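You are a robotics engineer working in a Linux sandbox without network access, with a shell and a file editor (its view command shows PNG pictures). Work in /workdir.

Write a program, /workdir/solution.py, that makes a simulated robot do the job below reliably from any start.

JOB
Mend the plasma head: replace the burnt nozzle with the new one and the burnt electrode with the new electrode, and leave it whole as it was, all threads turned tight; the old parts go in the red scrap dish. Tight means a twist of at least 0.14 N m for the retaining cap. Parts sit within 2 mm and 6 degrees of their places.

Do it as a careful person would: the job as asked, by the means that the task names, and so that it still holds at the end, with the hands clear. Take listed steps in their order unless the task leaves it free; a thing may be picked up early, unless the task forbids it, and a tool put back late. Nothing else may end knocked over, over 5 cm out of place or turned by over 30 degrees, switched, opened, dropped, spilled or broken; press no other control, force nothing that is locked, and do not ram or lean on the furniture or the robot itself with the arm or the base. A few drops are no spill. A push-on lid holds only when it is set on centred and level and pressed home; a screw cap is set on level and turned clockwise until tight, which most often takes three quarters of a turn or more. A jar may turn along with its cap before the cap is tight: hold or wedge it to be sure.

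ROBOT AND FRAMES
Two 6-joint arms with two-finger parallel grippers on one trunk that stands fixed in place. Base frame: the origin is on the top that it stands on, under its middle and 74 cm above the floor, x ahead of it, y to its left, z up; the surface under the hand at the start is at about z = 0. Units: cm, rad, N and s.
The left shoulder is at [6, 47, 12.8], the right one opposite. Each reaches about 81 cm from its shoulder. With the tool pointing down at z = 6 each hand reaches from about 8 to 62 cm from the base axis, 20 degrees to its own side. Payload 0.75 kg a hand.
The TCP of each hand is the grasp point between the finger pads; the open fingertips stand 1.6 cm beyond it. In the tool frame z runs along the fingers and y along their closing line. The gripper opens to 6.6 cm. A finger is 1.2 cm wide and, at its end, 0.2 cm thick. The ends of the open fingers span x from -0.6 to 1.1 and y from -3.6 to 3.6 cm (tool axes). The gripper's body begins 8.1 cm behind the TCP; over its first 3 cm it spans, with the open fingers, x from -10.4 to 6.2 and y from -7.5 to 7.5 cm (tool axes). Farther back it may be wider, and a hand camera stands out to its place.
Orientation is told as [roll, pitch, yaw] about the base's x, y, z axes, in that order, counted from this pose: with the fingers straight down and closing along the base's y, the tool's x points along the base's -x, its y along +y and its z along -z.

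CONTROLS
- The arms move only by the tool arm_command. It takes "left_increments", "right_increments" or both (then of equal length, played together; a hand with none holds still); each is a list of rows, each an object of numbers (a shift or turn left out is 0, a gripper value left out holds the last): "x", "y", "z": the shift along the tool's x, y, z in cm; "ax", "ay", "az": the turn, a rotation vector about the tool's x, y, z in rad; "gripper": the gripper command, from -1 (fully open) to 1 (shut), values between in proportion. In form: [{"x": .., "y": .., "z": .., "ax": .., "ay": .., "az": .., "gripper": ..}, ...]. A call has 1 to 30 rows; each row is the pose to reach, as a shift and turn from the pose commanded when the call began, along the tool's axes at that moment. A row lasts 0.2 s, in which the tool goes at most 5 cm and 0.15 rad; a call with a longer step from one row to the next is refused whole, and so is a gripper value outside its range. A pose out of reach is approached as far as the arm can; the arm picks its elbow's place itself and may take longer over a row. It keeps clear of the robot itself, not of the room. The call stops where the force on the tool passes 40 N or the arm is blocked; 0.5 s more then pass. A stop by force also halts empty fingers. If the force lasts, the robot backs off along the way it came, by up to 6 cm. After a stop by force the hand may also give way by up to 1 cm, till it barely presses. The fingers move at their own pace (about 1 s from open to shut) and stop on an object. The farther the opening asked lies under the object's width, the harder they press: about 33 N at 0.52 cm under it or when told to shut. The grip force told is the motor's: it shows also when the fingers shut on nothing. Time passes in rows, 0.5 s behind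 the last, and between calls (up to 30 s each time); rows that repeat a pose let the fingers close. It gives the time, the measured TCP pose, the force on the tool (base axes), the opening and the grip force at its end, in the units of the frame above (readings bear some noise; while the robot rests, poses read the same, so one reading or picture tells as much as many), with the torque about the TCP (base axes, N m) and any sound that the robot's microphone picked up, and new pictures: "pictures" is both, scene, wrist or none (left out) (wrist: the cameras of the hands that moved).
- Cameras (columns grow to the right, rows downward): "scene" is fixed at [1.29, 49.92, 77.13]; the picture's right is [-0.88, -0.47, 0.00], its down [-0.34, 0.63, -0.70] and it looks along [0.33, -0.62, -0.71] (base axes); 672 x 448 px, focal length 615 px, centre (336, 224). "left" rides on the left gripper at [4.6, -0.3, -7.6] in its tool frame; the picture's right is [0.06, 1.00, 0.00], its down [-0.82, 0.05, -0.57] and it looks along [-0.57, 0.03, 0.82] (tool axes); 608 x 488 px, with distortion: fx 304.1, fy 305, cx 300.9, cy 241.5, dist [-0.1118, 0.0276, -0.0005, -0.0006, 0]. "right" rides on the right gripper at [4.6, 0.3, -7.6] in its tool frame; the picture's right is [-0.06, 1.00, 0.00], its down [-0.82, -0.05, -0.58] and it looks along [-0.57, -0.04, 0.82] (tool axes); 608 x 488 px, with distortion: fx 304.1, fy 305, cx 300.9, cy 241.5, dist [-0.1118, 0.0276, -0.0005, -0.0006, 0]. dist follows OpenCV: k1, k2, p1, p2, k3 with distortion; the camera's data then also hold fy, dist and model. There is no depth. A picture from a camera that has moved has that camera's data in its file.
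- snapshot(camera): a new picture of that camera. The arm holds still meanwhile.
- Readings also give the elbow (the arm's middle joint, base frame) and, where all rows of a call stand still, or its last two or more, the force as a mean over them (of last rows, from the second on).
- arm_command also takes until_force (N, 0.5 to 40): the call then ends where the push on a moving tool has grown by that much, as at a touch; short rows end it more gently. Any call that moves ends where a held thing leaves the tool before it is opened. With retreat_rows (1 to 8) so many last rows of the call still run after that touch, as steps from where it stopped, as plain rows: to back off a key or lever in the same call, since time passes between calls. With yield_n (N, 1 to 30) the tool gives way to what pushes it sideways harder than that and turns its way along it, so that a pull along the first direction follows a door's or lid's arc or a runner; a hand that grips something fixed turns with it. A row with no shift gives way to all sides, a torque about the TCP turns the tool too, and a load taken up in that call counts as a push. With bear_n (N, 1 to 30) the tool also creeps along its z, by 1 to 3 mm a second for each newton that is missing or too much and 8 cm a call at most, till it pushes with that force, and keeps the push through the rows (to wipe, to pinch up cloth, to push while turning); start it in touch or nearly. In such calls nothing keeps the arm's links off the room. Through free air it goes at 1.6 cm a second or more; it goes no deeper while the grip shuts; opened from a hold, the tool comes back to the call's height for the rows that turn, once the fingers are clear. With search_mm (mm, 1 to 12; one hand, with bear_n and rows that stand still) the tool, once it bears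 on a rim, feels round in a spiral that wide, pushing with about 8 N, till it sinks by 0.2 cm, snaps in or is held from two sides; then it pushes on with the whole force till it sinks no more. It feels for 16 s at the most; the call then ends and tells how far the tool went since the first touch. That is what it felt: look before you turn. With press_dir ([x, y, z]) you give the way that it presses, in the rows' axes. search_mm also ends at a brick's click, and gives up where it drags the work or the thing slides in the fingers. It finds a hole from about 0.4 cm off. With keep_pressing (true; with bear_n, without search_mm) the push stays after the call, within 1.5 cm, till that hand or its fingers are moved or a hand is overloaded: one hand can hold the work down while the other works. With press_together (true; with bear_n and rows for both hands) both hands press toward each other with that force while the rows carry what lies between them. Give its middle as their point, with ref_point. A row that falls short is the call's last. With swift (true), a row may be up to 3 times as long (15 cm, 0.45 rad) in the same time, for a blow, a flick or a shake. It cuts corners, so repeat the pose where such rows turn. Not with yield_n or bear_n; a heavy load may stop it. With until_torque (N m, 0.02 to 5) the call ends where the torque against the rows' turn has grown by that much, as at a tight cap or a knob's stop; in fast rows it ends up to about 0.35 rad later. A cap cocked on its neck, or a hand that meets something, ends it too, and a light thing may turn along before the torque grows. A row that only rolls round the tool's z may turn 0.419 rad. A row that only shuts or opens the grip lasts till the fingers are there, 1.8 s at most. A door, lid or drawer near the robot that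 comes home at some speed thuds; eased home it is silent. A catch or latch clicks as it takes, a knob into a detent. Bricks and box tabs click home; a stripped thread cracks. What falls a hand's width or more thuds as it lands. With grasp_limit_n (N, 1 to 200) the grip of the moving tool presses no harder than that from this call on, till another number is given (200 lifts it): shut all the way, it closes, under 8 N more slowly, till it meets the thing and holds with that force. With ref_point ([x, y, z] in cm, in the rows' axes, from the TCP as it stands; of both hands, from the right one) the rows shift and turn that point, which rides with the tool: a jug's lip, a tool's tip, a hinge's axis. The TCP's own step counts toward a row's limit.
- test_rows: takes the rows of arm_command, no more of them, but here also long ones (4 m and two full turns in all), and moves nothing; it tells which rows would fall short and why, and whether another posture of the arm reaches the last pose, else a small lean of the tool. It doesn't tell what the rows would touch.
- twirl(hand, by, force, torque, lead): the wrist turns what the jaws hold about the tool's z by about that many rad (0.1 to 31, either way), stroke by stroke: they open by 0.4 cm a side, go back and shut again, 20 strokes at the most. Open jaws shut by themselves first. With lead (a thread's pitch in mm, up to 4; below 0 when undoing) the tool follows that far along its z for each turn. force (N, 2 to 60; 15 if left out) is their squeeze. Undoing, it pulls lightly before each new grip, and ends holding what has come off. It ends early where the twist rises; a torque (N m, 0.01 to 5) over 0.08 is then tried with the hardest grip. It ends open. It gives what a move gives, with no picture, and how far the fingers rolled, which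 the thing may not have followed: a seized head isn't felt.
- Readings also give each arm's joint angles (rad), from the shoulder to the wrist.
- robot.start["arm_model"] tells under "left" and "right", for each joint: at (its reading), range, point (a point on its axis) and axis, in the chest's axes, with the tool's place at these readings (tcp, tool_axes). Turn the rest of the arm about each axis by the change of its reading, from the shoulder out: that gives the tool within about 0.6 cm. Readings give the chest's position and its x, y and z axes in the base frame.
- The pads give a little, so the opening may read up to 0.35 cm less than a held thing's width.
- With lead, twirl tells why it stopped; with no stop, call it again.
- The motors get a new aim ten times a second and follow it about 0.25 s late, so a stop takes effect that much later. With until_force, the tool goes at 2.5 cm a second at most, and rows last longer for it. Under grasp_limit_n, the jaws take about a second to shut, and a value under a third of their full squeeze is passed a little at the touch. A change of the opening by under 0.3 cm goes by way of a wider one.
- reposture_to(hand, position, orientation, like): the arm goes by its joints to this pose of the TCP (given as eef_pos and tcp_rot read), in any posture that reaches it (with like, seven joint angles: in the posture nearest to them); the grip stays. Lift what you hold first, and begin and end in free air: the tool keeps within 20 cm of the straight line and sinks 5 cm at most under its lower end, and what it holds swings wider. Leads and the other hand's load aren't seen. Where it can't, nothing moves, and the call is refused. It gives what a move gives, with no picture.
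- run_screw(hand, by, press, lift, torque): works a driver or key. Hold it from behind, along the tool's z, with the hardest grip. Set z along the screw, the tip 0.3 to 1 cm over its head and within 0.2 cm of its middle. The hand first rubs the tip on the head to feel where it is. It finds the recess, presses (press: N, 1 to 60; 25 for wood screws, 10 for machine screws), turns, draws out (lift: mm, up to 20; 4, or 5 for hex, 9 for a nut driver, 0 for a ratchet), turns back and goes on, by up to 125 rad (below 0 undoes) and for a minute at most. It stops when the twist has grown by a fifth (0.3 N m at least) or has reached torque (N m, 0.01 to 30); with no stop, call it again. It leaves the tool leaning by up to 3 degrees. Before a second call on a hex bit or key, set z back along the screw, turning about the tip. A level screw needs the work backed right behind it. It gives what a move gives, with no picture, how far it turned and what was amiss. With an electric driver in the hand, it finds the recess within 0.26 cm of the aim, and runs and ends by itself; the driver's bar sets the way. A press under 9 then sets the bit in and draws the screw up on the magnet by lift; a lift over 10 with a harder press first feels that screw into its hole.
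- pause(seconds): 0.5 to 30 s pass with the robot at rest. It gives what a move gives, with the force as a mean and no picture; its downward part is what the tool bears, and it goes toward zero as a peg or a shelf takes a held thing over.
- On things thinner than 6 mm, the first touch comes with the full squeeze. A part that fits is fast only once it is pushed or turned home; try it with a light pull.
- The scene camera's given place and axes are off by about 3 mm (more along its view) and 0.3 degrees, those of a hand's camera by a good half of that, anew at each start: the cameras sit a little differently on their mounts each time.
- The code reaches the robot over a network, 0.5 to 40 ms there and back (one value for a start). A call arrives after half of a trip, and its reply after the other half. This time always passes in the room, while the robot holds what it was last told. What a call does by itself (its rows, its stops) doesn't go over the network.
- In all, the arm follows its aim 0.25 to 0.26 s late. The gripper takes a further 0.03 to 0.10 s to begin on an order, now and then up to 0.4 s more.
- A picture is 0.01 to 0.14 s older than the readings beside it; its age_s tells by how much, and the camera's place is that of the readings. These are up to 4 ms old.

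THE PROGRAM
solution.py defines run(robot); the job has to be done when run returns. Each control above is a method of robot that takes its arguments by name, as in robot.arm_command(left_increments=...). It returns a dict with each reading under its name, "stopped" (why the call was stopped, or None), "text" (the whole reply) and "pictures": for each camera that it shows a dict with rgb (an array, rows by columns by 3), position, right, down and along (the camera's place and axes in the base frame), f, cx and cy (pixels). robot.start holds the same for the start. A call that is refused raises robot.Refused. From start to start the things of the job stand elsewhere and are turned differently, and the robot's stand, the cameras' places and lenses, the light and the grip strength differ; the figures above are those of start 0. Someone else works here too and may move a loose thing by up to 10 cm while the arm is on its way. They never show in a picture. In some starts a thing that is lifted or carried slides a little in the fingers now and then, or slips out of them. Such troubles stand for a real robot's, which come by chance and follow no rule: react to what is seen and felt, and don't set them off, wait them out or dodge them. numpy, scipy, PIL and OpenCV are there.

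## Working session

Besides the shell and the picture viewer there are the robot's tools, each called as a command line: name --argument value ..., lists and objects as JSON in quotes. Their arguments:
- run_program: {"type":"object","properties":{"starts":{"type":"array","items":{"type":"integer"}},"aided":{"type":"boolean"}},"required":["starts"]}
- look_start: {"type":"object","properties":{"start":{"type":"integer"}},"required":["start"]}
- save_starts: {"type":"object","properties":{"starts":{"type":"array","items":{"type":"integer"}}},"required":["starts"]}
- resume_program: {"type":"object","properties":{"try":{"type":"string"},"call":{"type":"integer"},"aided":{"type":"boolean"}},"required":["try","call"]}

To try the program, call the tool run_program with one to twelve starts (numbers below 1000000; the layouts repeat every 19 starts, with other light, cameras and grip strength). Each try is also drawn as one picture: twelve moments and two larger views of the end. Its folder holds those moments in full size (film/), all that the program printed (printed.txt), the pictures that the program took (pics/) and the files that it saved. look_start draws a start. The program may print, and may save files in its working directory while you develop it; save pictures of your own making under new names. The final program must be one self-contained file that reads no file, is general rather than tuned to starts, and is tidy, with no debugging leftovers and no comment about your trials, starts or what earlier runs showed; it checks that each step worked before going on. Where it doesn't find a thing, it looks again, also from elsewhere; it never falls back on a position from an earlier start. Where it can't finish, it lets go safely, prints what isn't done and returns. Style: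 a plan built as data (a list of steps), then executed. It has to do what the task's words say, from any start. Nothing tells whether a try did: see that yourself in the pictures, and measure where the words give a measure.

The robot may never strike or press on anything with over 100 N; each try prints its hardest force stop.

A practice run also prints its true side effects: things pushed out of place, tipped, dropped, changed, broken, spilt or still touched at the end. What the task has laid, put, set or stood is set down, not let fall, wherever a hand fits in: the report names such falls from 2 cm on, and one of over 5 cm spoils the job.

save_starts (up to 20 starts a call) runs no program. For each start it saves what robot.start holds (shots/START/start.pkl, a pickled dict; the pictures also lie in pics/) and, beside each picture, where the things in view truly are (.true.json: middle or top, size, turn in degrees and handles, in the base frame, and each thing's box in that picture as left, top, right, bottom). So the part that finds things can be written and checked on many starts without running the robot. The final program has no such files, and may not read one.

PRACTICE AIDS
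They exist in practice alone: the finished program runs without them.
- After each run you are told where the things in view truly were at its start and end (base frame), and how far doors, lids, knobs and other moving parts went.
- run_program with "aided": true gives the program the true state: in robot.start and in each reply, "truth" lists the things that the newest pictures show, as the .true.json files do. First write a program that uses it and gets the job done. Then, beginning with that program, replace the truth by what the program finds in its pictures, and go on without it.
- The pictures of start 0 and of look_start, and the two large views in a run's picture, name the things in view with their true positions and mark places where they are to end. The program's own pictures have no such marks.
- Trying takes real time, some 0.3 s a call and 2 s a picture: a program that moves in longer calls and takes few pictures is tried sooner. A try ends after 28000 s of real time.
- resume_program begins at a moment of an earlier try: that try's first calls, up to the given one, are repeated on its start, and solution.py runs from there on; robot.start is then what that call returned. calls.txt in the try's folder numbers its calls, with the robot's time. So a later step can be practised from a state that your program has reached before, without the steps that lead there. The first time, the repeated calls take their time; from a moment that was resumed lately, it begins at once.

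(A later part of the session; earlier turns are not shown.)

View /workdir/view/a.png

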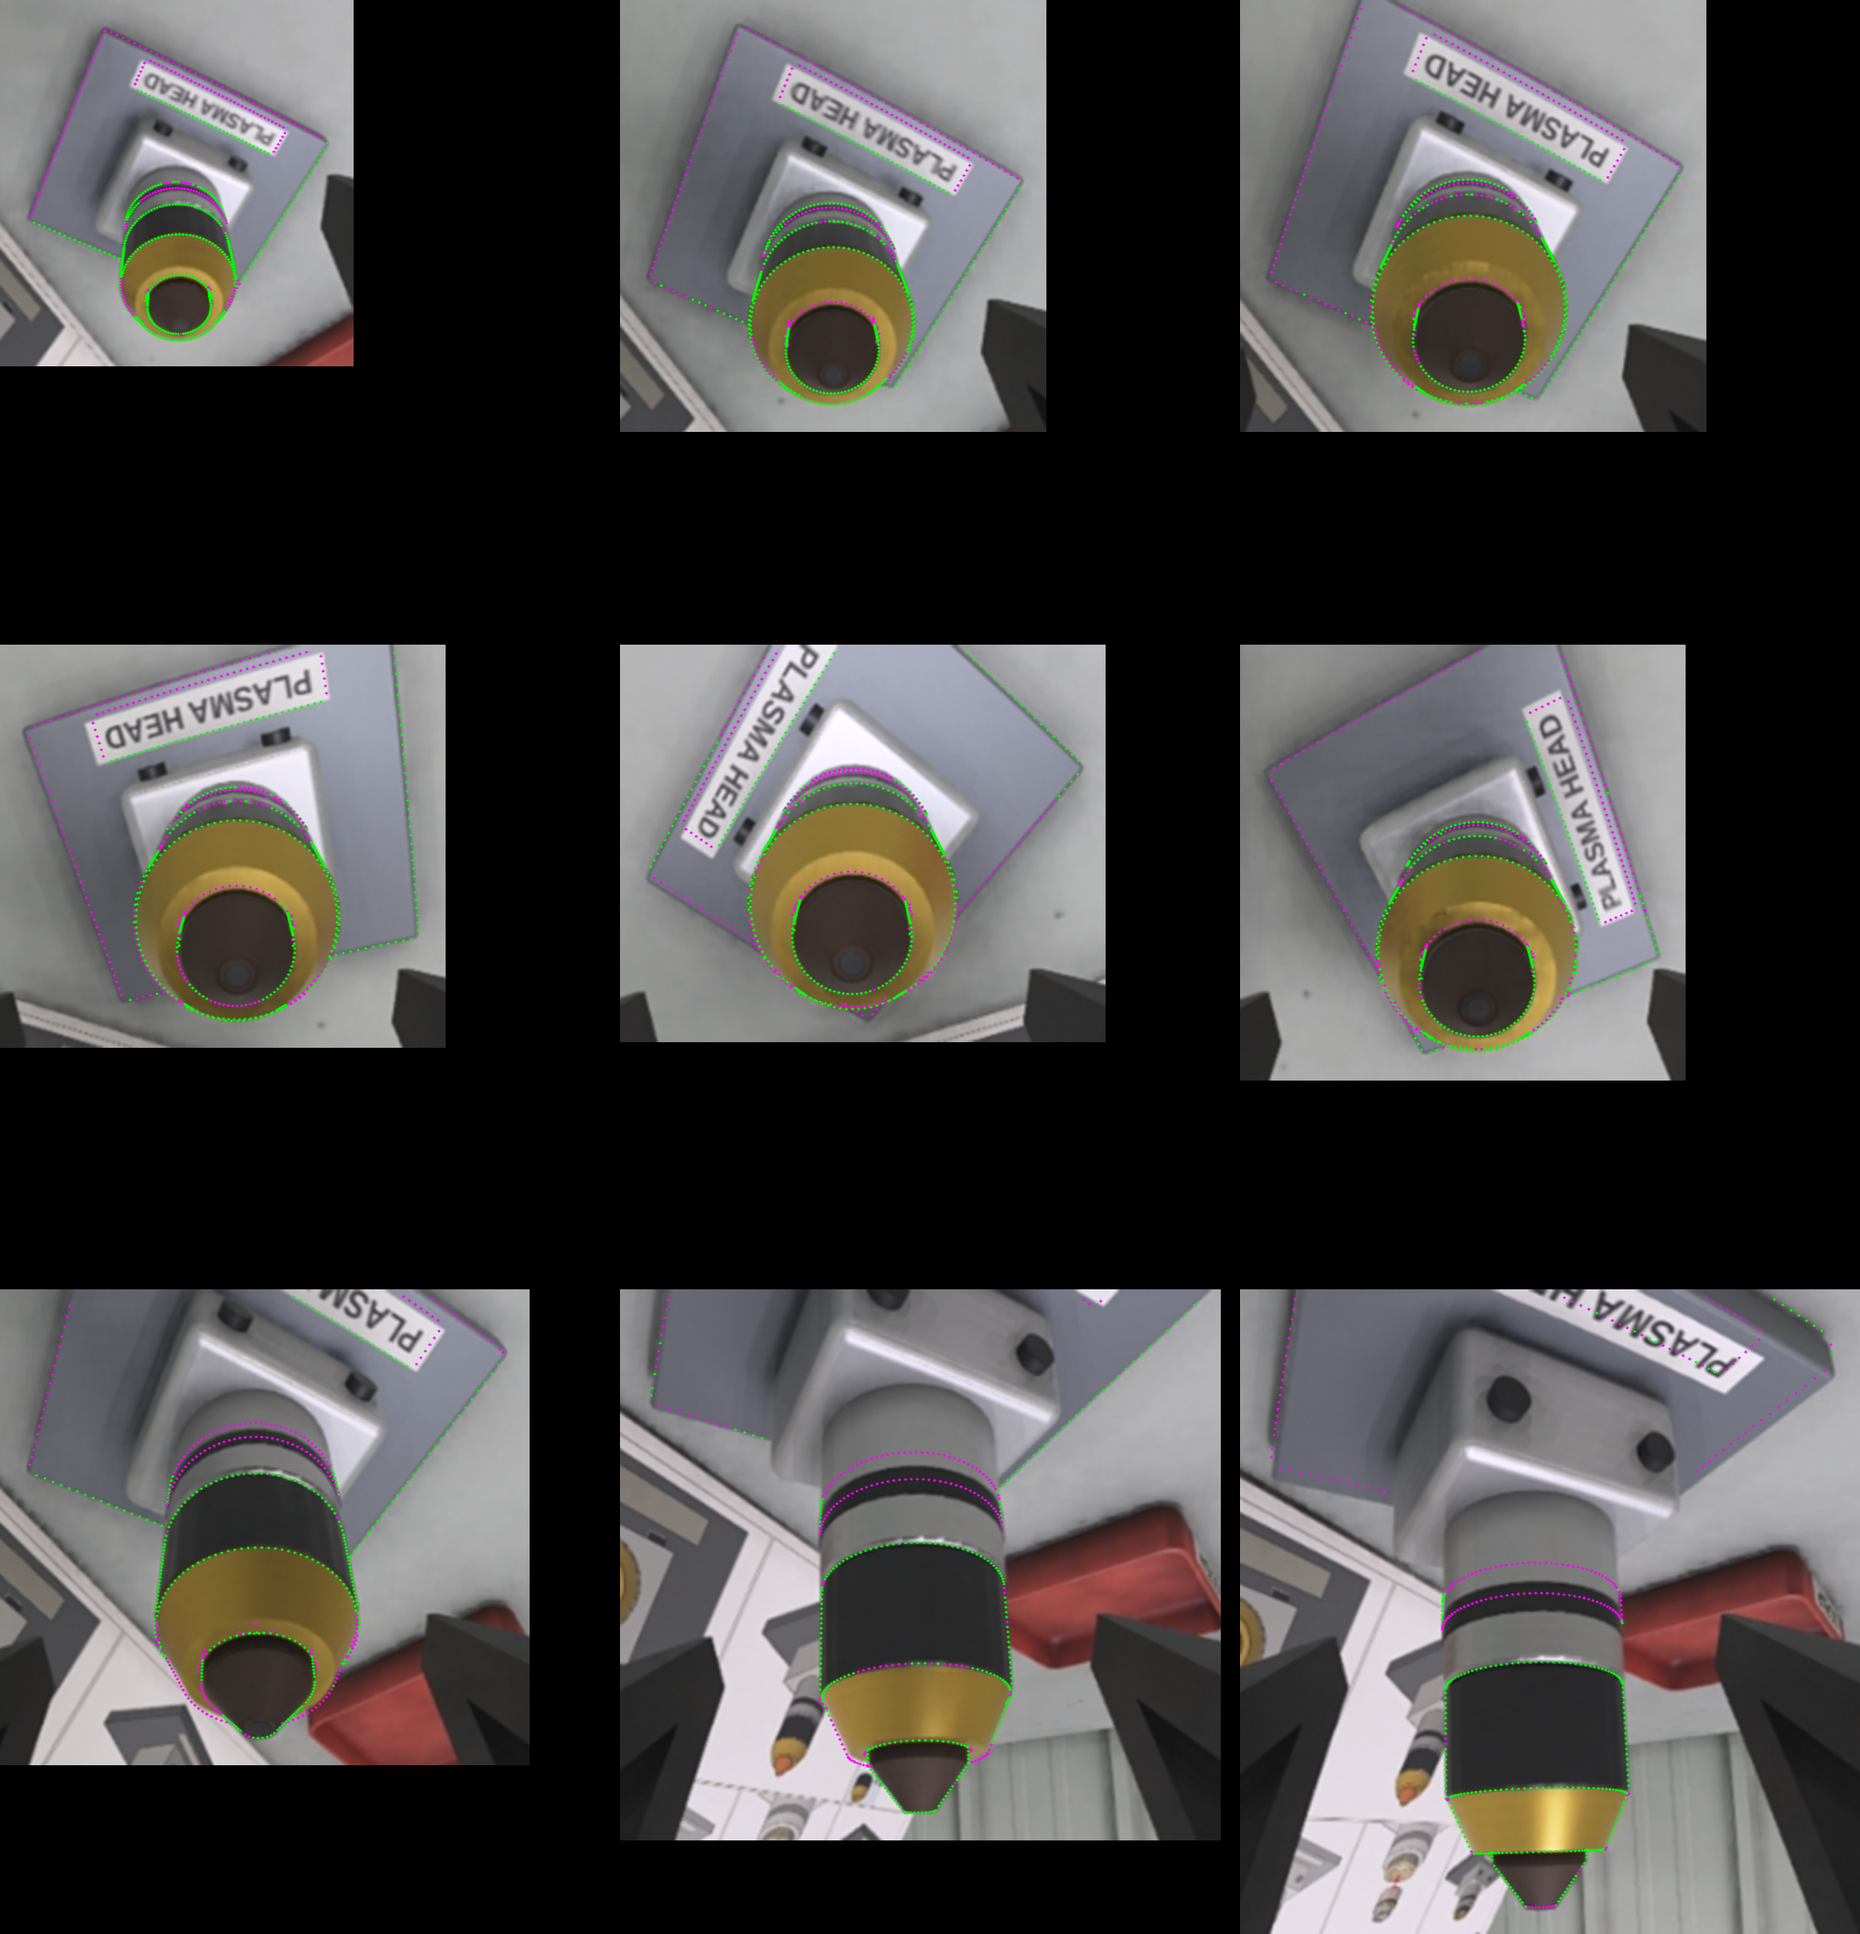

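```bash
cd /workdir && ls -la . src dev runs view | head -120 && cat src/a_geometry.py src/b_shapes.py
```

```text
.:
total 44
drwxr-xr-x  9 agent agent 4096 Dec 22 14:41 .
drwxr-xr-x 22 root  root  4096 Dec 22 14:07 ..
drwxr-xr-x  2 agent agent 4096 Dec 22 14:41 dev
drwxr-xr-x  2 agent agent 4096 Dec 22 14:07 pics
drwxr-xr-x  8 agent agent 4096 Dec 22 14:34 runs
drwxr-xr-x 21 agent agent 4096 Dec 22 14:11 shots
-rw-r--r--  1 agent agent 4527 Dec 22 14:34 solution.py
drwxr-xr-x  2 agent agent 4096 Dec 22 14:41 src
drwxr-xr-x  3 agent agent 4096 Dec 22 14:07 start0
drwxr-xr-x  2 agent agent 4096 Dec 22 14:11 view

dev:
total 52
drwxr-xr-x 2 agent agent 4096 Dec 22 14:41 .
drwxr-xr-x 9 agent agent 4096 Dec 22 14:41 ..
-rw-r--r-- 1 agent agent   94 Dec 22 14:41 S.py
-rw-r--r-- 1 agent agent  379 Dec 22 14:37 crop.py
-rw-r--r-- 1 agent agent 1697 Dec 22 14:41 dims.py
-rw-r--r-- 1 agent agent 1385 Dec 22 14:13 e1.py
-rw-r--r-- 1 agent agent 1939 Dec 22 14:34 e2.py
-rw-r--r-- 1 agent agent  985 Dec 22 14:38 kin.py
-rw-r--r-- 1 agent agent  756 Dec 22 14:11 mont.py
-rw-r--r-- 1 agent agent  841 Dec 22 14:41 ov.py
-rw-r--r-- 1 agent agent  613 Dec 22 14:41 t.py
-rw-r--r-- 1 agent agent 1303 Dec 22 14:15 vis.py
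-rw-r--r-- 1 agent agent 2588 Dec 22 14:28 xlib.py

runs:
total 32
drwxr-xr-x 8 agent agent 4096 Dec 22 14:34 .
drwxr-xr-x 9 agent agent 4096 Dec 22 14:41 ..
drwxr-xr-x 4 agent agent 4096 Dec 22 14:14 002_start0
drwxr-xr-x 4 agent agent 4096 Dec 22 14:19 003_start0
drwxr-xr-x 4 agent agent 4096 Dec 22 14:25 004_start0
drwxr-xr-x 4 agent agent 4096 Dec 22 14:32 005_start0
drwxr-xr-x 4 agent agent 4096 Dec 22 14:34 006_start0
drwxr-xr-x 4 agent agent 4096 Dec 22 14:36 007_start0

src:
total 32
drwxr-xr-x 2 agent agent 4096 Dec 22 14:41 .
drwxr-xr-x 9 agent agent 4096 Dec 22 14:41 ..
-rw-r--r-- 1 agent agent 2155 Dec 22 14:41 a_geometry.py
-rw-r--r-- 1 agent agent 7186 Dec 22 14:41 b_shapes.py
-rw-r--r-- 1 agent agent 8488 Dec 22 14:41 d_vision.py

view:
total 10032
drwxr-xr-x 2 agent agent    4096 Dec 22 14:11 .
drwxr-xr-x 9 agent agent    4096 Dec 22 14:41 ..
-rw-r--r-- 1 agent agent 3288423 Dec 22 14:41 a.png
-rw-r--r-- 1 agent agent 3359065 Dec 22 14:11 b.png
-rw-r--r-- 1 agent agent 3612481 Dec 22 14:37 c.png
"""Mend the plasma head: new electrode and nozzle in, burnt ones in the scrap dish, cap tight.

Units are cm, rad and N.  Poses are 4 x 4 matrices in the base frame.  The arms' readings are only
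roughly true, so every fine move is worked out from a model of the part fitted to a fresh picture.
"""
from collections import namedtuple

import cv2
import numpy as np
from scipy.spatial.transform import Rotation

UP = np.array([0.0, 0.0, 1.0])
TOOL_DOWN = np.diag([-1.0, 1.0, -1.0])


# ------------------------------------------------------------------------------------------ geometry

def pose(position=(0, 0, 0), rotation=None):
    matrix = np.eye(4)
    matrix[:3, 3] = position
    if rotation is not None:
        matrix[:3, :3] = rotation
    return matrix


def turn(vector):
    return Rotation.from_rotvec(vector).as_matrix()


def turn_of(rotation):
    return Rotation.from_matrix(rotation).as_rotvec()


def inverse(matrix):
    return pose(-matrix[:3, :3].T @ matrix[:3, 3], matrix[:3, :3].T)


def carry(matrix, points):
    return np.asarray(points, float) @ matrix[:3, :3].T + matrix[:3, 3]


def unit(vectors):
    vectors = np.asarray(vectors, float)
    return vectors / np.maximum(np.linalg.norm(vectors, axis=-1, keepdims=True), 1e-12)


def shifted(matrix, shift):
    return pose(shift) @ matrix


def turned_about(matrix, vector, pivot):
    rotation = turn(vector)
    return pose(pivot - rotation @ pivot, rotation) @ matrix


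def turn_onto(source, target):
    """The smallest rotation vector that takes one direction to another."""
    axis = np.cross(source, target)
    return unit(axis) * np.arctan2(np.linalg.norm(axis), np.dot(source, target))


def heading(yaw):
    return np.array([np.cos(yaw), np.sin(yaw), 0.0])


def tool_rotation(yaw, lean):
    """Fingers down, then leaning so that their tips point towards the heading yaw."""
    return turn(yaw * UP) @ turn([0, -lean, 0]) @ TOOL_DOWN


def tilt_of(matrix):
    return float(np.arccos(np.clip(matrix[2, 2], -1, 1)))


def apart(a, b):
    return float(np.hypot(a[0] - b[0], a[1] - b[1]))


def wrapped(angle):
    return (angle + np.pi) % (2 * np.pi) - np.pi


# -------------------------------------------------------------------------------------------- shapes

# Each finish is the mix of red, green and blue in which it stands out from what lies around it.
PLAIN = np.zeros(3)
DARK = -np.ones(3) / 3
WHITE = np.ones(3) / 3
BRASS = np.array([0.0, 1.0, -1.0])
COPPER = np.array([1.2, -0.9, -0.3])
RED = np.array([1.0, -1.0, 0.0])
SLATE = np.array([-1.3, -0.9, 1.7])

Edges = namedtuple("Edges", "points along inward finish")


def joined(parts):
    return Edges(*(np.concatenate(field) for field in zip(*parts)))


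class Lathe:
    """A turned part. The profile lists (radius, height, finish of the face that follows), going up
    the outside and down the bore."""

    def __init__(self, *profile, spacing=0.14):
        self.corners = np.array([corner[:2] for corner in profile], float)
        self.finishes = [corner[2] for corner in profile]
        self.spacing = spacing
        self.height = self.corners[:, 1].max()
        self.radius = self.corners[:, 0].max()
        self.section = np.zeros((int(self.height * 50) + 3, int(self.radius * 50) + 3), np.uint8)
        mirrored = np.round(self.corners * 50).astype(np.int32)
        cv2.fillPoly(self.section, [mirrored], 1)
        self.section = cv2.erode(self.section, np.ones((5, 5), np.uint8))

    def holds(self, points):
        rows = np.clip(np.round(points[..., 2] * 50), -1, len(self.section) - 1).astype(int)
        columns = np.minimum(np.hypot(points[..., 0], points[..., 1]) * 50 + 0.5, self.section.shape[1] - 1)
        return self.section[rows, columns.astype(int)] > 0

    def edges(self, eye):
        faces = unit(np.roll(self.corners, -1, axis=0) - self.corners)
        found = []
        for index in range(len(self.corners)):
            found += [self._rim(index, faces, eye), self._flanks(index, faces, eye)]
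        return joined(part for part in found if part)

    def _rim(self, index, faces, eye):
        radius, height = self.corners[index]
        before, after = self.finishes[index - 1], self.finishes[index]
        if radius < 0.05 or not (before.any() or after.any()):
            return None
        angles = np.linspace(0, 2 * np.pi, max(16, int(2 * np.pi * radius / self.spacing)), endpoint=False)
        outward = np.stack([np.cos(angles), np.sin(angles), 0 * angles], axis=1)
        points = radius * outward + height * UP
        sight = unit(eye - points)
        (ar, az), (br, bz) = faces[index - 1], faces[index]
        sees_before = np.sum((az * outward - ar * UP) * sight, axis=1) > 0
        sees_after = np.sum((bz * outward - br * UP) * sight, axis=1) > 0
        both = sees_before & sees_after
        finish = np.where(both[:, None], after - before, np.where(sees_after[:, None], after, before))
        inward = np.where(sees_after[:, None], br * outward + bz * UP, -ar * outward - az * UP)
        convex = ar * bz - az * br > 0
        keep = (both | (convex & (sees_before | sees_after))) & finish.any(axis=1)
        return Edges(points[keep], np.cross(UP, outward)[keep], inward[keep], finish[keep])

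    def _flanks(self, index, faces, eye):
        (radius, height), (dr, dz) = self.corners[index], faces[index]
        length = np.linalg.norm(self.corners[(index + 1) % len(self.corners)] - self.corners[index])
        if dz < 0.2 or length < 0.3 or not self.finishes[index].any():
            return None
        cosine = (radius + dr / dz * (eye[2] - height)) / max(np.hypot(eye[0], eye[1]), 1e-6)
        if abs(cosine) > 0.97:
            return None
        steps = np.arange(0.1, length - 0.05, self.spacing)[:, None]
        ones = np.ones_like(steps)
        sides = []
        for sign in (-1, 1):
            outward = heading(np.arctan2(eye[1], eye[0]) + sign * np.arccos(cosine))
            along = dr * outward + dz * UP
            sides.append(Edges(radius * outward + height * UP + steps * along, ones * along,
                               ones * (dr * UP - dz * outward), ones * self.finishes[index]))
        return joined(sides)


class Prism:
    """A convex solid between two polygons, of which only the outline is looked for."""

    def __init__(self, bottom, top, finish=PLAIN, spacing=0.35):
        bottom, top = np.array(bottom, float), np.array(top, float)
        count = len(bottom)
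        self.middle = (bottom.mean(axis=0) + top.mean(axis=0)) / 2
        following = np.roll(np.arange(count), -1)
        normals = np.vstack([np.cross(bottom[following] - bottom, top - bottom),
                             np.cross(bottom[1] - bottom[0], bottom[2] - bottom[0]),
                             np.cross(top[1] - top[0], top[2] - top[0])])
        anchors = np.vstack([bottom, bottom[:1], top[:1]])
        self.normals = unit(normals) * np.sign(np.sum(normals * (anchors - self.middle), axis=1))[:, None]
        self.offsets = np.sum(self.normals * anchors, axis=1)
        self.seams = []
        for i, j in enumerate(following):
            self.seams += [(bottom[i], bottom[j], i, count), (top[i], top[j], i, count + 1),
                           (bottom[j], top[j], i, j)]
        self.finish, self.spacing = finish, spacing

    def holds(self, points):
        return (points @ self.normals.T < self.offsets - 0.04).all(axis=-1)

    def edges(self, eye):
        facing = self.normals @ eye > self.offsets
        return joined(segment(a, b, self.middle, self.finish, self.spacing)
                      for a, b, one, other in self.seams if facing[one] != facing[other])


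class Decal:
    """A flat patch of another finish."""

    def __init__(self, corners, finish, spacing=0.25):
        corners = np.array(corners, float)
        self.outline = joined(segment(a, b, corners.mean(axis=0), finish, spacing)
                              for a, b in zip(corners, np.roll(corners, -1, axis=0)))

    def holds(self, points):
        return np.zeros(points.shape[:-1], bool)

    def edges(self, eye):
        return self.outline


class Group:
    def __init__(self, *members):
        self.members = [member if isinstance(member, tuple) else (member, np.eye(4)) for member in members]

    def holds(self, points):
        return np.any([shape.holds(carry(inverse(place), points)) for shape, place in self.members], axis=0)

    def edges(self, eye):
        return joined(placed(shape.edges(carry(inverse(place), eye)), place) for shape, place in self.members)


def placed(edges, place):
    rotation = place[:3, :3].T
    return Edges(carry(place, edges.points), edges.along @ rotation, edges.inward @ rotation, edges.finish)


def segment(start, end, inside, finish, spacing):
    count = max(1, int(np.linalg.norm(end - start) / spacing)) if finish.any() else 0
    points = start + (end - start) * ((np.arange(count) + 1) / (count + 1))[:, None]
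    ones = np.ones((count, 1))
    return Edges(points, ones * unit(end - start), unit(inside - points), ones * finish)


def rectangle(x0, x1, y0, y1, z):
    return [(x0, y0, z), (x1, y0, z), (x1, y1, z), (x0, y1, z)]


def box(half_x, half_y, z0, z1, finish=PLAIN):
    return Prism(rectangle(-half_x, half_x, -half_y, half_y, z0),
                 rectangle(-half_x, half_x, -half_y, half_y, z1), finish)
```

```bash
cd /workdir && cat src/d_vision.py dev/dims.py dev/ov.py dev/vis.py dev/S.py
```

```text
# -------------------------------------------------------------------------------------------- vision

class View:
    """One picture with its camera."""

    def __init__(self, picture):
        rgb = np.asarray(picture["rgb"])[..., :3].astype(np.float32)
        axes = np.array([picture["right"], picture["down"], picture["along"]], float).T
        self.camera = pose(picture["position"], Rotation.from_matrix(axes).as_matrix())
        self.focal = np.array([picture["f"], picture.get("fy", picture["f"])], float)
        self.centre = np.array([picture["cx"], picture["cy"]], float) - PIXEL_MIDDLE
        self.lens = np.array(picture.get("dist", np.zeros(5)), float)
        self.size = np.array(rgb.shape[1::-1])
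        self.rgb = cv2.GaussianBlur(rgb * (170 / self._grey(rgb)), (0, 0), 0.7)

    @staticmethod
    def _grey(rgb):
        pixels = rgb[::4, ::4].reshape(-1, 3) + 1
        top, low = pixels.max(axis=1), pixels.min(axis=1)
        pale = (low > 0.72 * top) & (top < 250) & (top > 0.6 * np.percentile(top, 90))
        return np.median(pixels[pale] if pale.sum() > 50 else pixels, axis=0)

    def project(self, points):
        local = carry(inverse(self.camera), points)
        depth = np.maximum(local[..., 2], 0.5)
        x, y = np.clip(local[..., 0] / depth, -2, 2), np.clip(local[..., 1] / depth, -2, 2)
        k1, k2, p1, p2, k3 = self.lens
        r2 = x * x + y * y
        radial = 1 + r2 * (k1 + r2 * (k2 + r2 * k3))
        return np.stack([x * radial + 2 * p1 * x * y + p2 * (r2 + 2 * x * x),
                         y * radial + 2 * p2 * x * y + p1 * (r2 + 2 * y * y)], axis=-1) * self.focal + self.centre

    def rays(self, pixels):
        flat = (np.asarray(pixels, float).reshape(-1, 1, 2) - self.centre) / self.focal
        flat = cv2.undistortPoints(flat, np.eye(3), self.lens).reshape(-1, 2)
        return unit(np.c_[flat, np.ones(len(flat))] @ self.camera[:3, :3].T)

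    def on_level(self, pixels, height):
        rays, eye = self.rays(pixels), self.camera[:3, 3]
        return eye + rays * ((height - eye[2]) / np.minimum(rays[:, 2], -1e-3))[:, None]

    def shows(self, pixels, margin=3):
        return ((pixels > margin) & (pixels < self.size - 1 - margin)).all(axis=-1)

    def sample(self, pixels, image=None):
        return cv2.remap(self.rgb if image is None else image, pixels.astype(np.float32), None,
                         cv2.INTER_LINEAR, borderMode=cv2.BORDER_REPLICATE)


PIXEL_MIDDLE = 0.0
RAY_STEPS = np.r_[0.12, 0.25, 0.4, 0.6, np.arange(0.85, 14, 0.4)]
Marks = namedtuple("Marks", "pixels normals finish slopes")
Fit = namedtuple("Fit", "place share count spread")


def hidden(points, eye, obstacles):
    reach = np.linalg.norm(eye - points, axis=1)[:, None]
    steps = np.minimum(RAY_STEPS, reach - 1.0)
    path = points[:, None] + unit(eye - points)[:, None] * steps[..., None]
    blocked = np.zeros(len(points), bool)
    for shape, place in obstacles:
        blocked |= shape.holds(carry(inverse(place), path)).any(axis=1)
    return blocked


def marks_of(view, shape, place, pivot, obstacles):
    """Where the shape's edges should show, and how they move with a shift and a turn about the pivot."""
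    eye = view.camera[:3, 3]
    edges = placed(shape.edges(carry(inverse(place), eye)), place)
    pixels = view.project(edges.points)
    keep = view.shows(pixels)
    keep[keep] = ~hidden(edges.points[keep], eye, [(shape, place), *obstacles])
    edges, pixels = Edges(*(field[keep] for field in edges)), pixels[keep]
    moves = np.stack([(view.project(edges.points + 1e-3 * axis) - pixels) / 1e-3 for axis in np.eye(3)], axis=2)
    along = unit(np.einsum("nij,nj->ni", moves, edges.along))
    normals = along[:, ::-1] * [-1, 1]
    normals *= np.sign(np.einsum("ni,nij,nj->n", normals, moves, edges.inward))[:, None]
    slopes = np.einsum("ni,nij->nj", normals, moves)
    return Marks(pixels, normals, edges.finish, np.c_[slopes, np.cross(edges.points - pivot, slopes)])


def edge_offsets(view, marks, width):
    """For each mark, the offset along its normal to the likeliest edge, and that edge's weight."""
    steps = np.arange(-np.ceil(2.5 * width) - 2, np.ceil(2.5 * width) + 2.1, 0.5)
    along = marks.normals[:, ::-1] * [-1, 1]
    line = marks.pixels[:, None] + marks.normals[:, None] * steps[:, None]
    colours = sum(view.sample(line + side * along[:, None]) for side in (-1, 0, 1)) / 3
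    profile = np.einsum("nsc,nc->ns", colours, marks.finish)
    rise = (profile[:, 3:] - profile[:, :-3]) / 1.5
    left, middle, right = rise[:, :-2], rise[:, 1:-1], rise[:, 2:]
    where = steps[2:-3] + 0.25 + 0.25 * (left - right) / np.minimum(left - 2 * middle + right, -1e-6)
    strength = np.where((middle >= left) & (middle > right), np.clip((middle - 2) / 10, 0, None), 0)
    score = np.sqrt(strength) * np.exp(-0.5 * np.minimum((where / width) ** 2, 60))
    rows, best = np.arange(len(score)), score.argmax(axis=1)
    weight = np.minimum(strength[rows, best], 1)
    return np.where(weight > 0, where[rows, best], 0), weight


def best_shifts(view, marks, span, count):
    """The shifts in the picture, within the span, that lay most marks on edges."""
    smooth = cv2.GaussianBlur(view.rgb, (0, 0), 1.6)
    pick = slice(None, None, max(1, len(marks.pixels) // 250))
    pixels, normals, finish = marks.pixels[pick], marks.normals[pick], marks.finish[pick]
    steps = np.arange(-span, span + 1, 2.0)
    grid = np.stack(np.meshgrid(steps, steps), axis=-1).reshape(-1, 2)
    spots = pixels[:, None] + grid
    rise = view.sample(spots + 1.5 * normals[:, None], smooth) - view.sample(spots - 1.5 * normals[:, None], smooth)
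    score = np.tanh(np.einsum("nsc,nc->ns", rise, finish) / 20).clip(-0.2, 1).mean(axis=0)
    score *= 1 - 0.15 * np.sum(grid ** 2, axis=1) / span ** 2
    table = score.reshape(len(steps), -1).astype(np.float32)
    peaks = np.flatnonzero(table >= cv2.dilate(table, np.ones((5, 5), np.uint8)))
    return grid[peaks[np.argsort(-score[peaks])[:count]]]


def refine(shape, start, guess, sights, pivot, information, widths):
    """Pull a shape onto the edges in the pictures, held back towards the guess by the information."""
    place = start
    for width in widths:
        centre = carry(place @ inverse(guess), pivot)
        rows = []
        for view, obstacles in sights:
            marks = marks_of(view, shape, place, centre, obstacles)
            if len(marks.pixels):
                rows.append((marks.slopes, *edge_offsets(view, marks, width)))
        if not rows:
            return Fit(guess, 0.0, 0, np.linalg.inv(information))
        slopes, offsets, weights = (np.concatenate(column) for column in zip(*rows))
        so_far = np.r_[centre - pivot, turn_of(place[:3, :3] @ guess[:3, :3].T)]
        step = np.zeros(6)
        for scale in (1.2 * width, 0.7 * width, 0.5 * width):
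            trust = weights / (1 + ((offsets - slopes @ step) / scale) ** 2) ** 2 / (1.5 * width) ** 2
            normal = slopes.T @ (slopes * trust[:, None]) + information
            step = np.linalg.solve(normal, slopes.T @ (trust * offsets) - information @ so_far)
        place = shifted(turned_about(place, step[3:], centre), step[:3])
    agreeing = (np.abs(offsets - slopes @ step) < 1.0) & (weights > 0.15)
    return Fit(place, float(agreeing.mean()), int(agreeing.sum()), np.linalg.inv(normal))


def fit(shape, guess, sights, pivot, spread, span=0, frame=np.eye(3)):
    """Fit a shape to pictures, each given with the obstacles that may hide it.  The spread tells how far
    the guess may be off, as three shifts and three turns about the pivot, along the axes of the frame."""
    axes = np.kron(np.eye(2), frame)
    information = axes @ np.diag(1 / np.square(spread)) @ axes.T
    starts = [guess]
    view, obstacles = sights[0]
    marks = marks_of(view, shape, guess, pivot, obstacles)
    if span and len(marks.pixels) > 10:
        normal = marks.slopes.T @ marks.slopes + 10 * information
        steps = [np.linalg.solve(normal, marks.slopes.T @ (marks.normals @ shift))
                 for shift in best_shifts(view, marks, span, 3)]
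        starts = [shifted(turned_about(guess, step[3:], pivot), step[:3]) for step in steps]
    best = None
    for start in starts:
        result = refine(shape, start, guess, sights, pivot, information, (5, 4, 3, 2, 1.4, 1, 1))
        if best is None or result.share > best.share:
            best = result
        if best.share > 0.7:
            break
    return best


D=dict(zp=1.0,px=7.0,py=6.0,lx=4.4,ly0=-5.7,ly1=-4.0,rb=2.5,zb0=7.6,zb1=8.4,rband=2.52,rt=1.8,zt0=10.0,zt1=11.2,rti=1.35,
 rs=1.25,zo0=11.45,zo1=11.65,rsp=1.05,rbore=0.8,
 cr=2.43,cz=2.95,cry=2.38,crt=1.75,ch=4.4,crh=1.33,czh=3.3,cz0=10.1,
 nf=1.5,nzf=0.9,nr=1.25,nzc=2.85,nrt=0.4,nh=4.0,nz0=11.9, er=0.65,ezc=4.1,ert=0.42,eh=4.6,erb=0.55)
def build(D,S):
    g=type('G',(),D); L=S.Lathe
    body=L((0,5,S.PLAIN),(g.rb,5,S.PLAIN),(g.rband,g.zb0,S.DARK),(g.rband,g.zb1,S.PLAIN),(g.rb,9.95,S.PLAIN),(g.rt,g.zt0,S.BRASS),(g.rt,g.zt1-.08,S.BRASS),(g.rt-.08,g.zt1,S.BRASS),(g.rti,g.zt1,S.PLAIN),(g.rti,10,S.PLAIN),(0,10,S.PLAIN))
    base=S.Group(S.box(g.px,g.py,0,g.zp,S.SLATE),S.box(3.5,3.5,1,5),S.Decal(S.rectangle(-g.lx,g.lx,g.ly0,g.ly1,g.zp+.01),S.WHITE),body)
    ring=L((.73,10,S.PLAIN),(g.rs,10,S.PLAIN),(g.rs,g.zo0,S.RED),(g.rs,g.zo1,S.PLAIN),(g.rs,11.9,S.PLAIN),(g.rsp,11.9,S.PLAIN),(g.rsp,12.8,S.PLAIN),(g.rbore,12.8,S.DARK*.5),(.73,12.68,S.DARK*.5))
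    cap=L((1.85,0,S.PLAIN),(g.cr,0,S.DARK),(g.cr,g.cz,S.DARK),(g.cry,g.cz+.02,S.BRASS),(g.crt,g.ch,S.BRASS),(g.crh,g.ch,S.BRASS),(g.crh,g.czh,S.PLAIN),(1.85,2.9,S.PLAIN))
    noz=lambda F:L((1.1,0,S.PLAIN),(g.nf-.08,0,F),(g.nf,.08,F),(g.nf,g.nzf,F),(g.nr,g.nzf+.08,F),(g.nr,g.nzc,F),(g.nrt,g.nh,F),(0,g.nh,F),(0,3,S.PLAIN),(1.1,2.2,S.PLAIN),spacing=.1)
    el=lambda F:L((0,0,F),(g.erb,0,F),(g.er,.1,F),(g.er,g.ezc,F),(g.ert,g.eh,F),(0,g.eh,F),spacing=.08)
    up=lambda z:S.pose((0,0,z))
    return dict(whole=S.Group(base,(cap,up(g.cz0)),(noz(S.DARK),up(g.nz0))),nozzle=S.Group(base,ring,(noz(S.DARK),up(g.nz0))),electrode=S.Group(base,ring,(el(S.DARK),up(10))),bare=S.Group(base,ring),cap=cap,newnozzle=noz(S.COPPER),newel=el(S.COPPER))
import numpy as np, cv2, S
def overlay(view,shape,place,obst=(),s=3,box=None,raw=None,pad=15):
    m=S.marks_of(view,shape,place,place[:3,3],obst)
    im=np.clip(view.rgb,0,255)[...,::-1].astype(np.uint8) if raw is None else raw[...,::-1].copy()
    if not len(m.pixels): return im
    off,w=S.edge_offsets(view,m,1.0)
    if box is None: box=np.r_[np.maximum(m.pixels.min(0)-pad,0),m.pixels.max(0)+pad].astype(int)
    im=cv2.resize(im[box[1]:box[3],box[0]:box[2]],None,fx=s,fy=s,interpolation=cv2.INTER_CUBIC)
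    for p,o,ww in zip(m.pixels,off,w):
        q=((p-box[:2])+.5)*s-.5
        cv2.circle(im,(int(q[0]*16),int(q[1]*16)),18,(0,255,0) if abs(o)<1 and ww>.15 else (255,0,255),-1,cv2.LINE_AA,4)
    return im
def readpose(o,h):
    return S.pose(o[h+'_eef_pos'],S.Rotation.from_euler('xyz',o[h+'_tcp_rot']).as_matrix()@S.TOOL_DOWN)
import numpy as np, cv2, pickle, json
from scipy.spatial.transform import Rotation as Rot
def camRp(p): return np.array([p['right'],p['down'],p['along']]).T, np.array(p['position'],float)
def proj(pic,P,Rp=None):
    R,c=Rp or camRp(pic)
    q=(np.asarray(P,float)-c)@R
    x=q[...,0]/q[...,2]; y=q[...,1]/q[...,2]
    if 'dist' in pic:
        k1,k2,p1,p2,k3=pic['dist']; r2=x*x+y*y; g=1+r2*(k1+r2*(k2+r2*k3))
        x,y=x*g+2*p1*x*y+p2*(r2+2*x*x), y*g+p1*(r2+2*y*y)+2*p2*x*y
    return np.stack([pic['f']*x+pic['cx'],pic.get('fy',pic['f'])*y+pic['cy']],-1)
def circle(c,r,z,n=60):
    a=np.linspace(0,2*np.pi,n); return np.stack([c[0]+r*np.cos(a),c[1]+r*np.sin(a),z+0*a],-1)
def rect(c,yaw,sx,sy,z):
    R=Rot.from_euler('z',yaw).as_matrix(); K=np.array([[1,1],[1,-1],[-1,-1],[-1,1],[1,1]])*[sx/2,sy/2]
    P=np.concatenate([np.linspace(K[i],K[i+1],12) for i in range(4)]); P=np.c_[P,np.full(len(P),z)]
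    return P@R.T+[c[0],c[1],0]
def draw(im,uv,s=1,col=(255,0,255),off=(0,0)):
    cv2.polylines(im,[np.int32((((uv-off)+.5)*s-.5)*16)],False,col,1,cv2.LINE_AA,4)
def pics(run,cam=None):
    L=pickle.load(open(run+'/log.pkl','rb')); out=[]
    for i,(n,k,o) in enumerate(L):
        for c,p in (o.get('pictures') or {}).items():
            if cam in (None,c): out.append((i,c,p,o))
    return out
import glob as _g
exec(''.join(open(f).read() for f in sorted(_g.glob('/workdir/src/*.py'))))
```

```bash
cd /workdir && cat dev/xlib.py dev/kin.py dev/t.py dev/mont.py dev/crop.py; ls runs/*/pics | head -150
```

```text
import numpy as np, pickle, cv2, time, os
from scipy.spatial.transform import Rotation as Rot
R0=np.diag([-1.,1.,-1.])
def rpy2R(r): return Rot.from_euler('xyz',r).as_matrix()@R0
def R2rpy(R): return Rot.from_matrix(R@R0).as_euler('xyz')
def tool(yaw=0,lean=0,roll=0):
    return Rot.from_euler('xyz',[roll,-lean,yaw]).as_matrix()@R0
class X:
    def __init__(s,robot):
        s.r=robot; s.last=robot.start; s.log=[('start',{},robot.start)]
        s.cmd={h:s.pose(h) for h in('left','right')}
    def pose(s,h): return np.array(s.last[h+'_eef_pos'],float),rpy2R(s.last[h+'_tcp_rot'])
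    def call(s,name,**k):
        t=time.time(); o=getattr(s.r,name)(**k); o["wall"]=time.time()-t; s.log.append((name,k,o))
        if 'left_eef_pos' in o or 'right_eef_pos' in o: s.last={**s.last,**o}
        return o
    def save(s): pickle.dump(s.log,open('log.pkl','wb'))
    def go(s,h,p,R=None,grip=None,step=3.,astep=.12,hold=0,verbose=False,**k):
        p0,Ra=s.cmd[h]; R=Ra if R is None else R; p=np.array(p,float)
        rv=Rot.from_matrix(Ra.T@R).as_rotvec(); d=Ra.T@(p-p0)
        n=int(max(1,np.ceil(np.linalg.norm(d)/step),np.ceil(np.linalg.norm(rv)/astep)))
        if n+hold>30:
            s.go(h,(p0+p)/2,Ra@Rot.from_rotvec(rv/2).as_matrix(),grip,step,astep)
            return s.go(h,p,R,grip,step,astep,hold,verbose,**k)
        rows=[]
        for i in list(range(1,n+1))+[n]*hold:
            t=i/n; row=dict(zip(('x','y','z','ax','ay','az'),map(float,[*(d*t),*(rv*t)])))
            if grip is not None: row['gripper']=grip
            rows.append(row)
        o=s.call('arm_command',**{h+'_increments':rows},**k); s.cmd[h]=(p,R)
        q,Q=s.pose(h)
        print(h,'t',o['clock'],'cmd',p.round(2),'err',(q-p).round(2),'rot',np.degrees(Rot.from_matrix(Q@R.T).as_rotvec()).round(2),'F',o.get(h+'_wrist_force'),'w',o.get(h+'_gripper_width'),o['stopped'])
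        if verbose: print(o['text'])
        return o
    def tr(s,*names):
        print('   ',[(t['name'],t['centre'],t['yaw'],t['tilt']) for t in s.last['truth'] if 'centre' in t and (any(n in t['name'] for n in names))])
    def roll(s,h,by,dz=0,step=.3,**k):
        p,R=s.cmd[h]; n=int(np.ceil(abs(by)/step))
        rows=[dict(az=by*i/n,z=dz*i/n) for i in range(1,n+1)]
        o=s.call('arm_command',**{h+'_increments':rows},**k); s.cmd[h]=(p+R[:,2]*dz,R@Rot.from_rotvec([0,0,by]).as_matrix())
        print('roll t',o['clock'],o[h+'_eef_pos'],o[h+'_tcp_rot'],'F',o[h+'_wrist_force'],'T',o[h+'_ft_torque'],'w',o[h+'_gripper_width'],o[h+'_finger_force'],'q',o[h+'_joint angles'][-1],o['stopped'])
        return o
import numpy as np, pickle
from scipy.spatial.transform import Rotation as Rot
from xlib import rpy2R
IDX=[0,1,3,4,5,6]
class Chain:
    def __init__(s,m,chest=(0,0,12.8)):
        s.at=np.array(m['at'])[IDX]; s.pt=np.array(m['point'])[IDX]+chest; s.ax=np.array(m['axis'])[IDX]; s.ax/=np.linalg.norm(s.ax,axis=1)[:,None]
        s.tcp=np.array(m['tcp'])+chest; s.R=Rot.from_matrix(np.array(m['tool_axes']).T).as_matrix()
    def fk(s,q):
        R=np.eye(3);t=np.zeros(3);A=[];P=[]
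        for a,p,d in zip(s.ax,s.pt,q-s.at):
            A.append(R@a);P.append(R@p+t)
            r=Rot.from_rotvec(a*d).as_matrix(); t=t+R@(p-r@p); R=R@r
        p=R@s.tcp+t; A=np.array(A);P=np.array(P)
        return p,R@s.R,np.r_[np.cross(A,p-P).T,A.T]
    def ik(s,p,R,q):
        q=np.array(q,float)
        for i in range(30):
            a,B,J=s.fk(q); e=np.r_[p-a,Rot.from_matrix(R@B.T).as_rotvec()]
            q+=np.linalg.solve(J,e)
            if np.abs(e).max()<1e-6:break
        return q
import S,dims,time; from ov import *; from vis import pics; from mont import mont
np.set_printoptions(suppress=True,linewidth=220,precision=2)
M=dims.build(dims.D,S); H=S.pose((30.6,-2.8,0),S.turn([0,0,np.radians(-59)]))
ims=[]
for i,c,p,o in pics('runs/002_start0','right')[:10]:
    v=S.View(p); T=readpose(o,c); t=time.time()
    f=S.fit(M['whole'],H,[(v,[])],T[:3,3],[.6]*3+[.06]*3,span=30)
    C=H@S.inverse(f.place); print(i,round(f.share,2),f.count,(C@T)[:3,3]-T[:3,3],np.degrees(S.turn_of(C[:3,:3])),round(time.time()-t,2))
    ims.append(overlay(v,M['whole'],f.place,s=2.4))
mont(ims[1:],'view/a.png',3)
import sys,cv2,numpy as np
def mont(files,out,cols=3,scale=1.0,label=True):
    ims=[]
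    for f in files:
        im=cv2.imread(f) if isinstance(f,str) else f
        if scale!=1: im=cv2.resize(im,None,fx=scale,fy=scale,interpolation=cv2.INTER_AREA if scale<1 else cv2.INTER_CUBIC)
        if label and isinstance(f,str): cv2.putText(im,f[-34:],(3,14),0,0.45,(255,0,255),1)
        ims.append(im)
    h=max(i.shape[0] for i in ims); w=max(i.shape[1] for i in ims)
    rows=(len(ims)+cols-1)//cols
    M=np.zeros((rows*h,cols*w,3),np.uint8)
    for k,i in enumerate(ims): M[k//cols*h:k//cols*h+i.shape[0],k%cols*w:k%cols*w+i.shape[1]]=i
    cv2.imwrite(out,M)
if __name__=='__main__':
    mont(sys.argv[4:],sys.argv[1],int(sys.argv[2]),float(sys.argv[3]))
import sys,cv2; from mont import mont
# out cols scale then file:x0,y0,x1,y1
ims=[]
for a in sys.argv[4:]:
    f,b=a.split(':'); x0,y0,x1,y1=map(int,b.split(','))
    im=cv2.imread(f)[y0:y1,x0:x1]; s=float(sys.argv[3])
    im=(255*(im/255.)**0.75).astype('uint8')
    ims.append(cv2.resize(im,None,fx=s,fy=s,interpolation=cv2.INTER_CUBIC))
mont(ims,sys.argv[1],int(sys.argv[2]))
runs/002_start0/pics:
000_left.json
000_left.png
000_right.json
000_right.png
000_scene.json
000_scene.png
002_right.json
002_right.png
002_scene.json
002_scene.png
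003_right.json
003_right.png
004_right.json
004_right.png
005_right.json
005_right.png
006_right.json
006_right.png
008_right.json
008_right.png
009_right.json
009_right.png
011_right.json
011_right.png
012_right.json
012_right.png
012_scene.json
012_scene.png
013_right.json
013_right.png
039_right.json
039_right.png

runs/003_start0/pics:
000_left.json
000_left.png
000_right.json
000_right.png
000_scene.json
000_scene.png
005_right.json
005_right.png
005_scene.json
005_scene.png
006_left.json
006_left.png
007_right.json
007_right.png
010_right.json
010_right.png
011_left.json
011_left.png
014_right.json
014_right.png
015_left.json
015_left.png
017_right.json
017_right.png
018_left.json
018_left.png
020_right.json
020_right.png
021_left.json
021_left.png

runs/004_start0/pics:
000_left.json
000_left.png
000_right.json
000_right.png
000_scene.json
000_scene.png
005_right.json
005_right.png
005_scene.json
005_scene.png
012_right.json
012_right.png
013_left.json
013_left.png
022_right.json
022_right.png
023_left.json
023_left.png
031_right.json
031_right.png
032_left.json
032_left.png
041_right.json
041_right.png
042_left.json
042_left.png

runs/005_start0/pics:
047_right.json
047_right.png
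075_right.json
075_right.png
076_left.json
076_left.png

runs/006_start0/pics:
078_left.json
078_left.png
079_right.json
079_right.png
082_right.json
082_right.png
083_left.json
083_left.png
086_right.json
086_right.png
087_left.json
087_left.png
090_right.json
090_right.png
093_right.json
093_right.png
096_right.json
096_right.png
098_right.json
098_right.png
099_right.json
099_right.png
102_right.json
102_right.png
103_right.json
103_right.png
104_left.json
104_left.png

runs/007_start0/pics:
106_left.json
106_left.png
109_right.json
109_right.png
114_right.json
114_right.png
115_left.json
115_left.png
118_right.json
118_right.png
121_right.json
121_right.png
123_right.json
123_right.png
124_right.json
124_right.png
127_right.json
```

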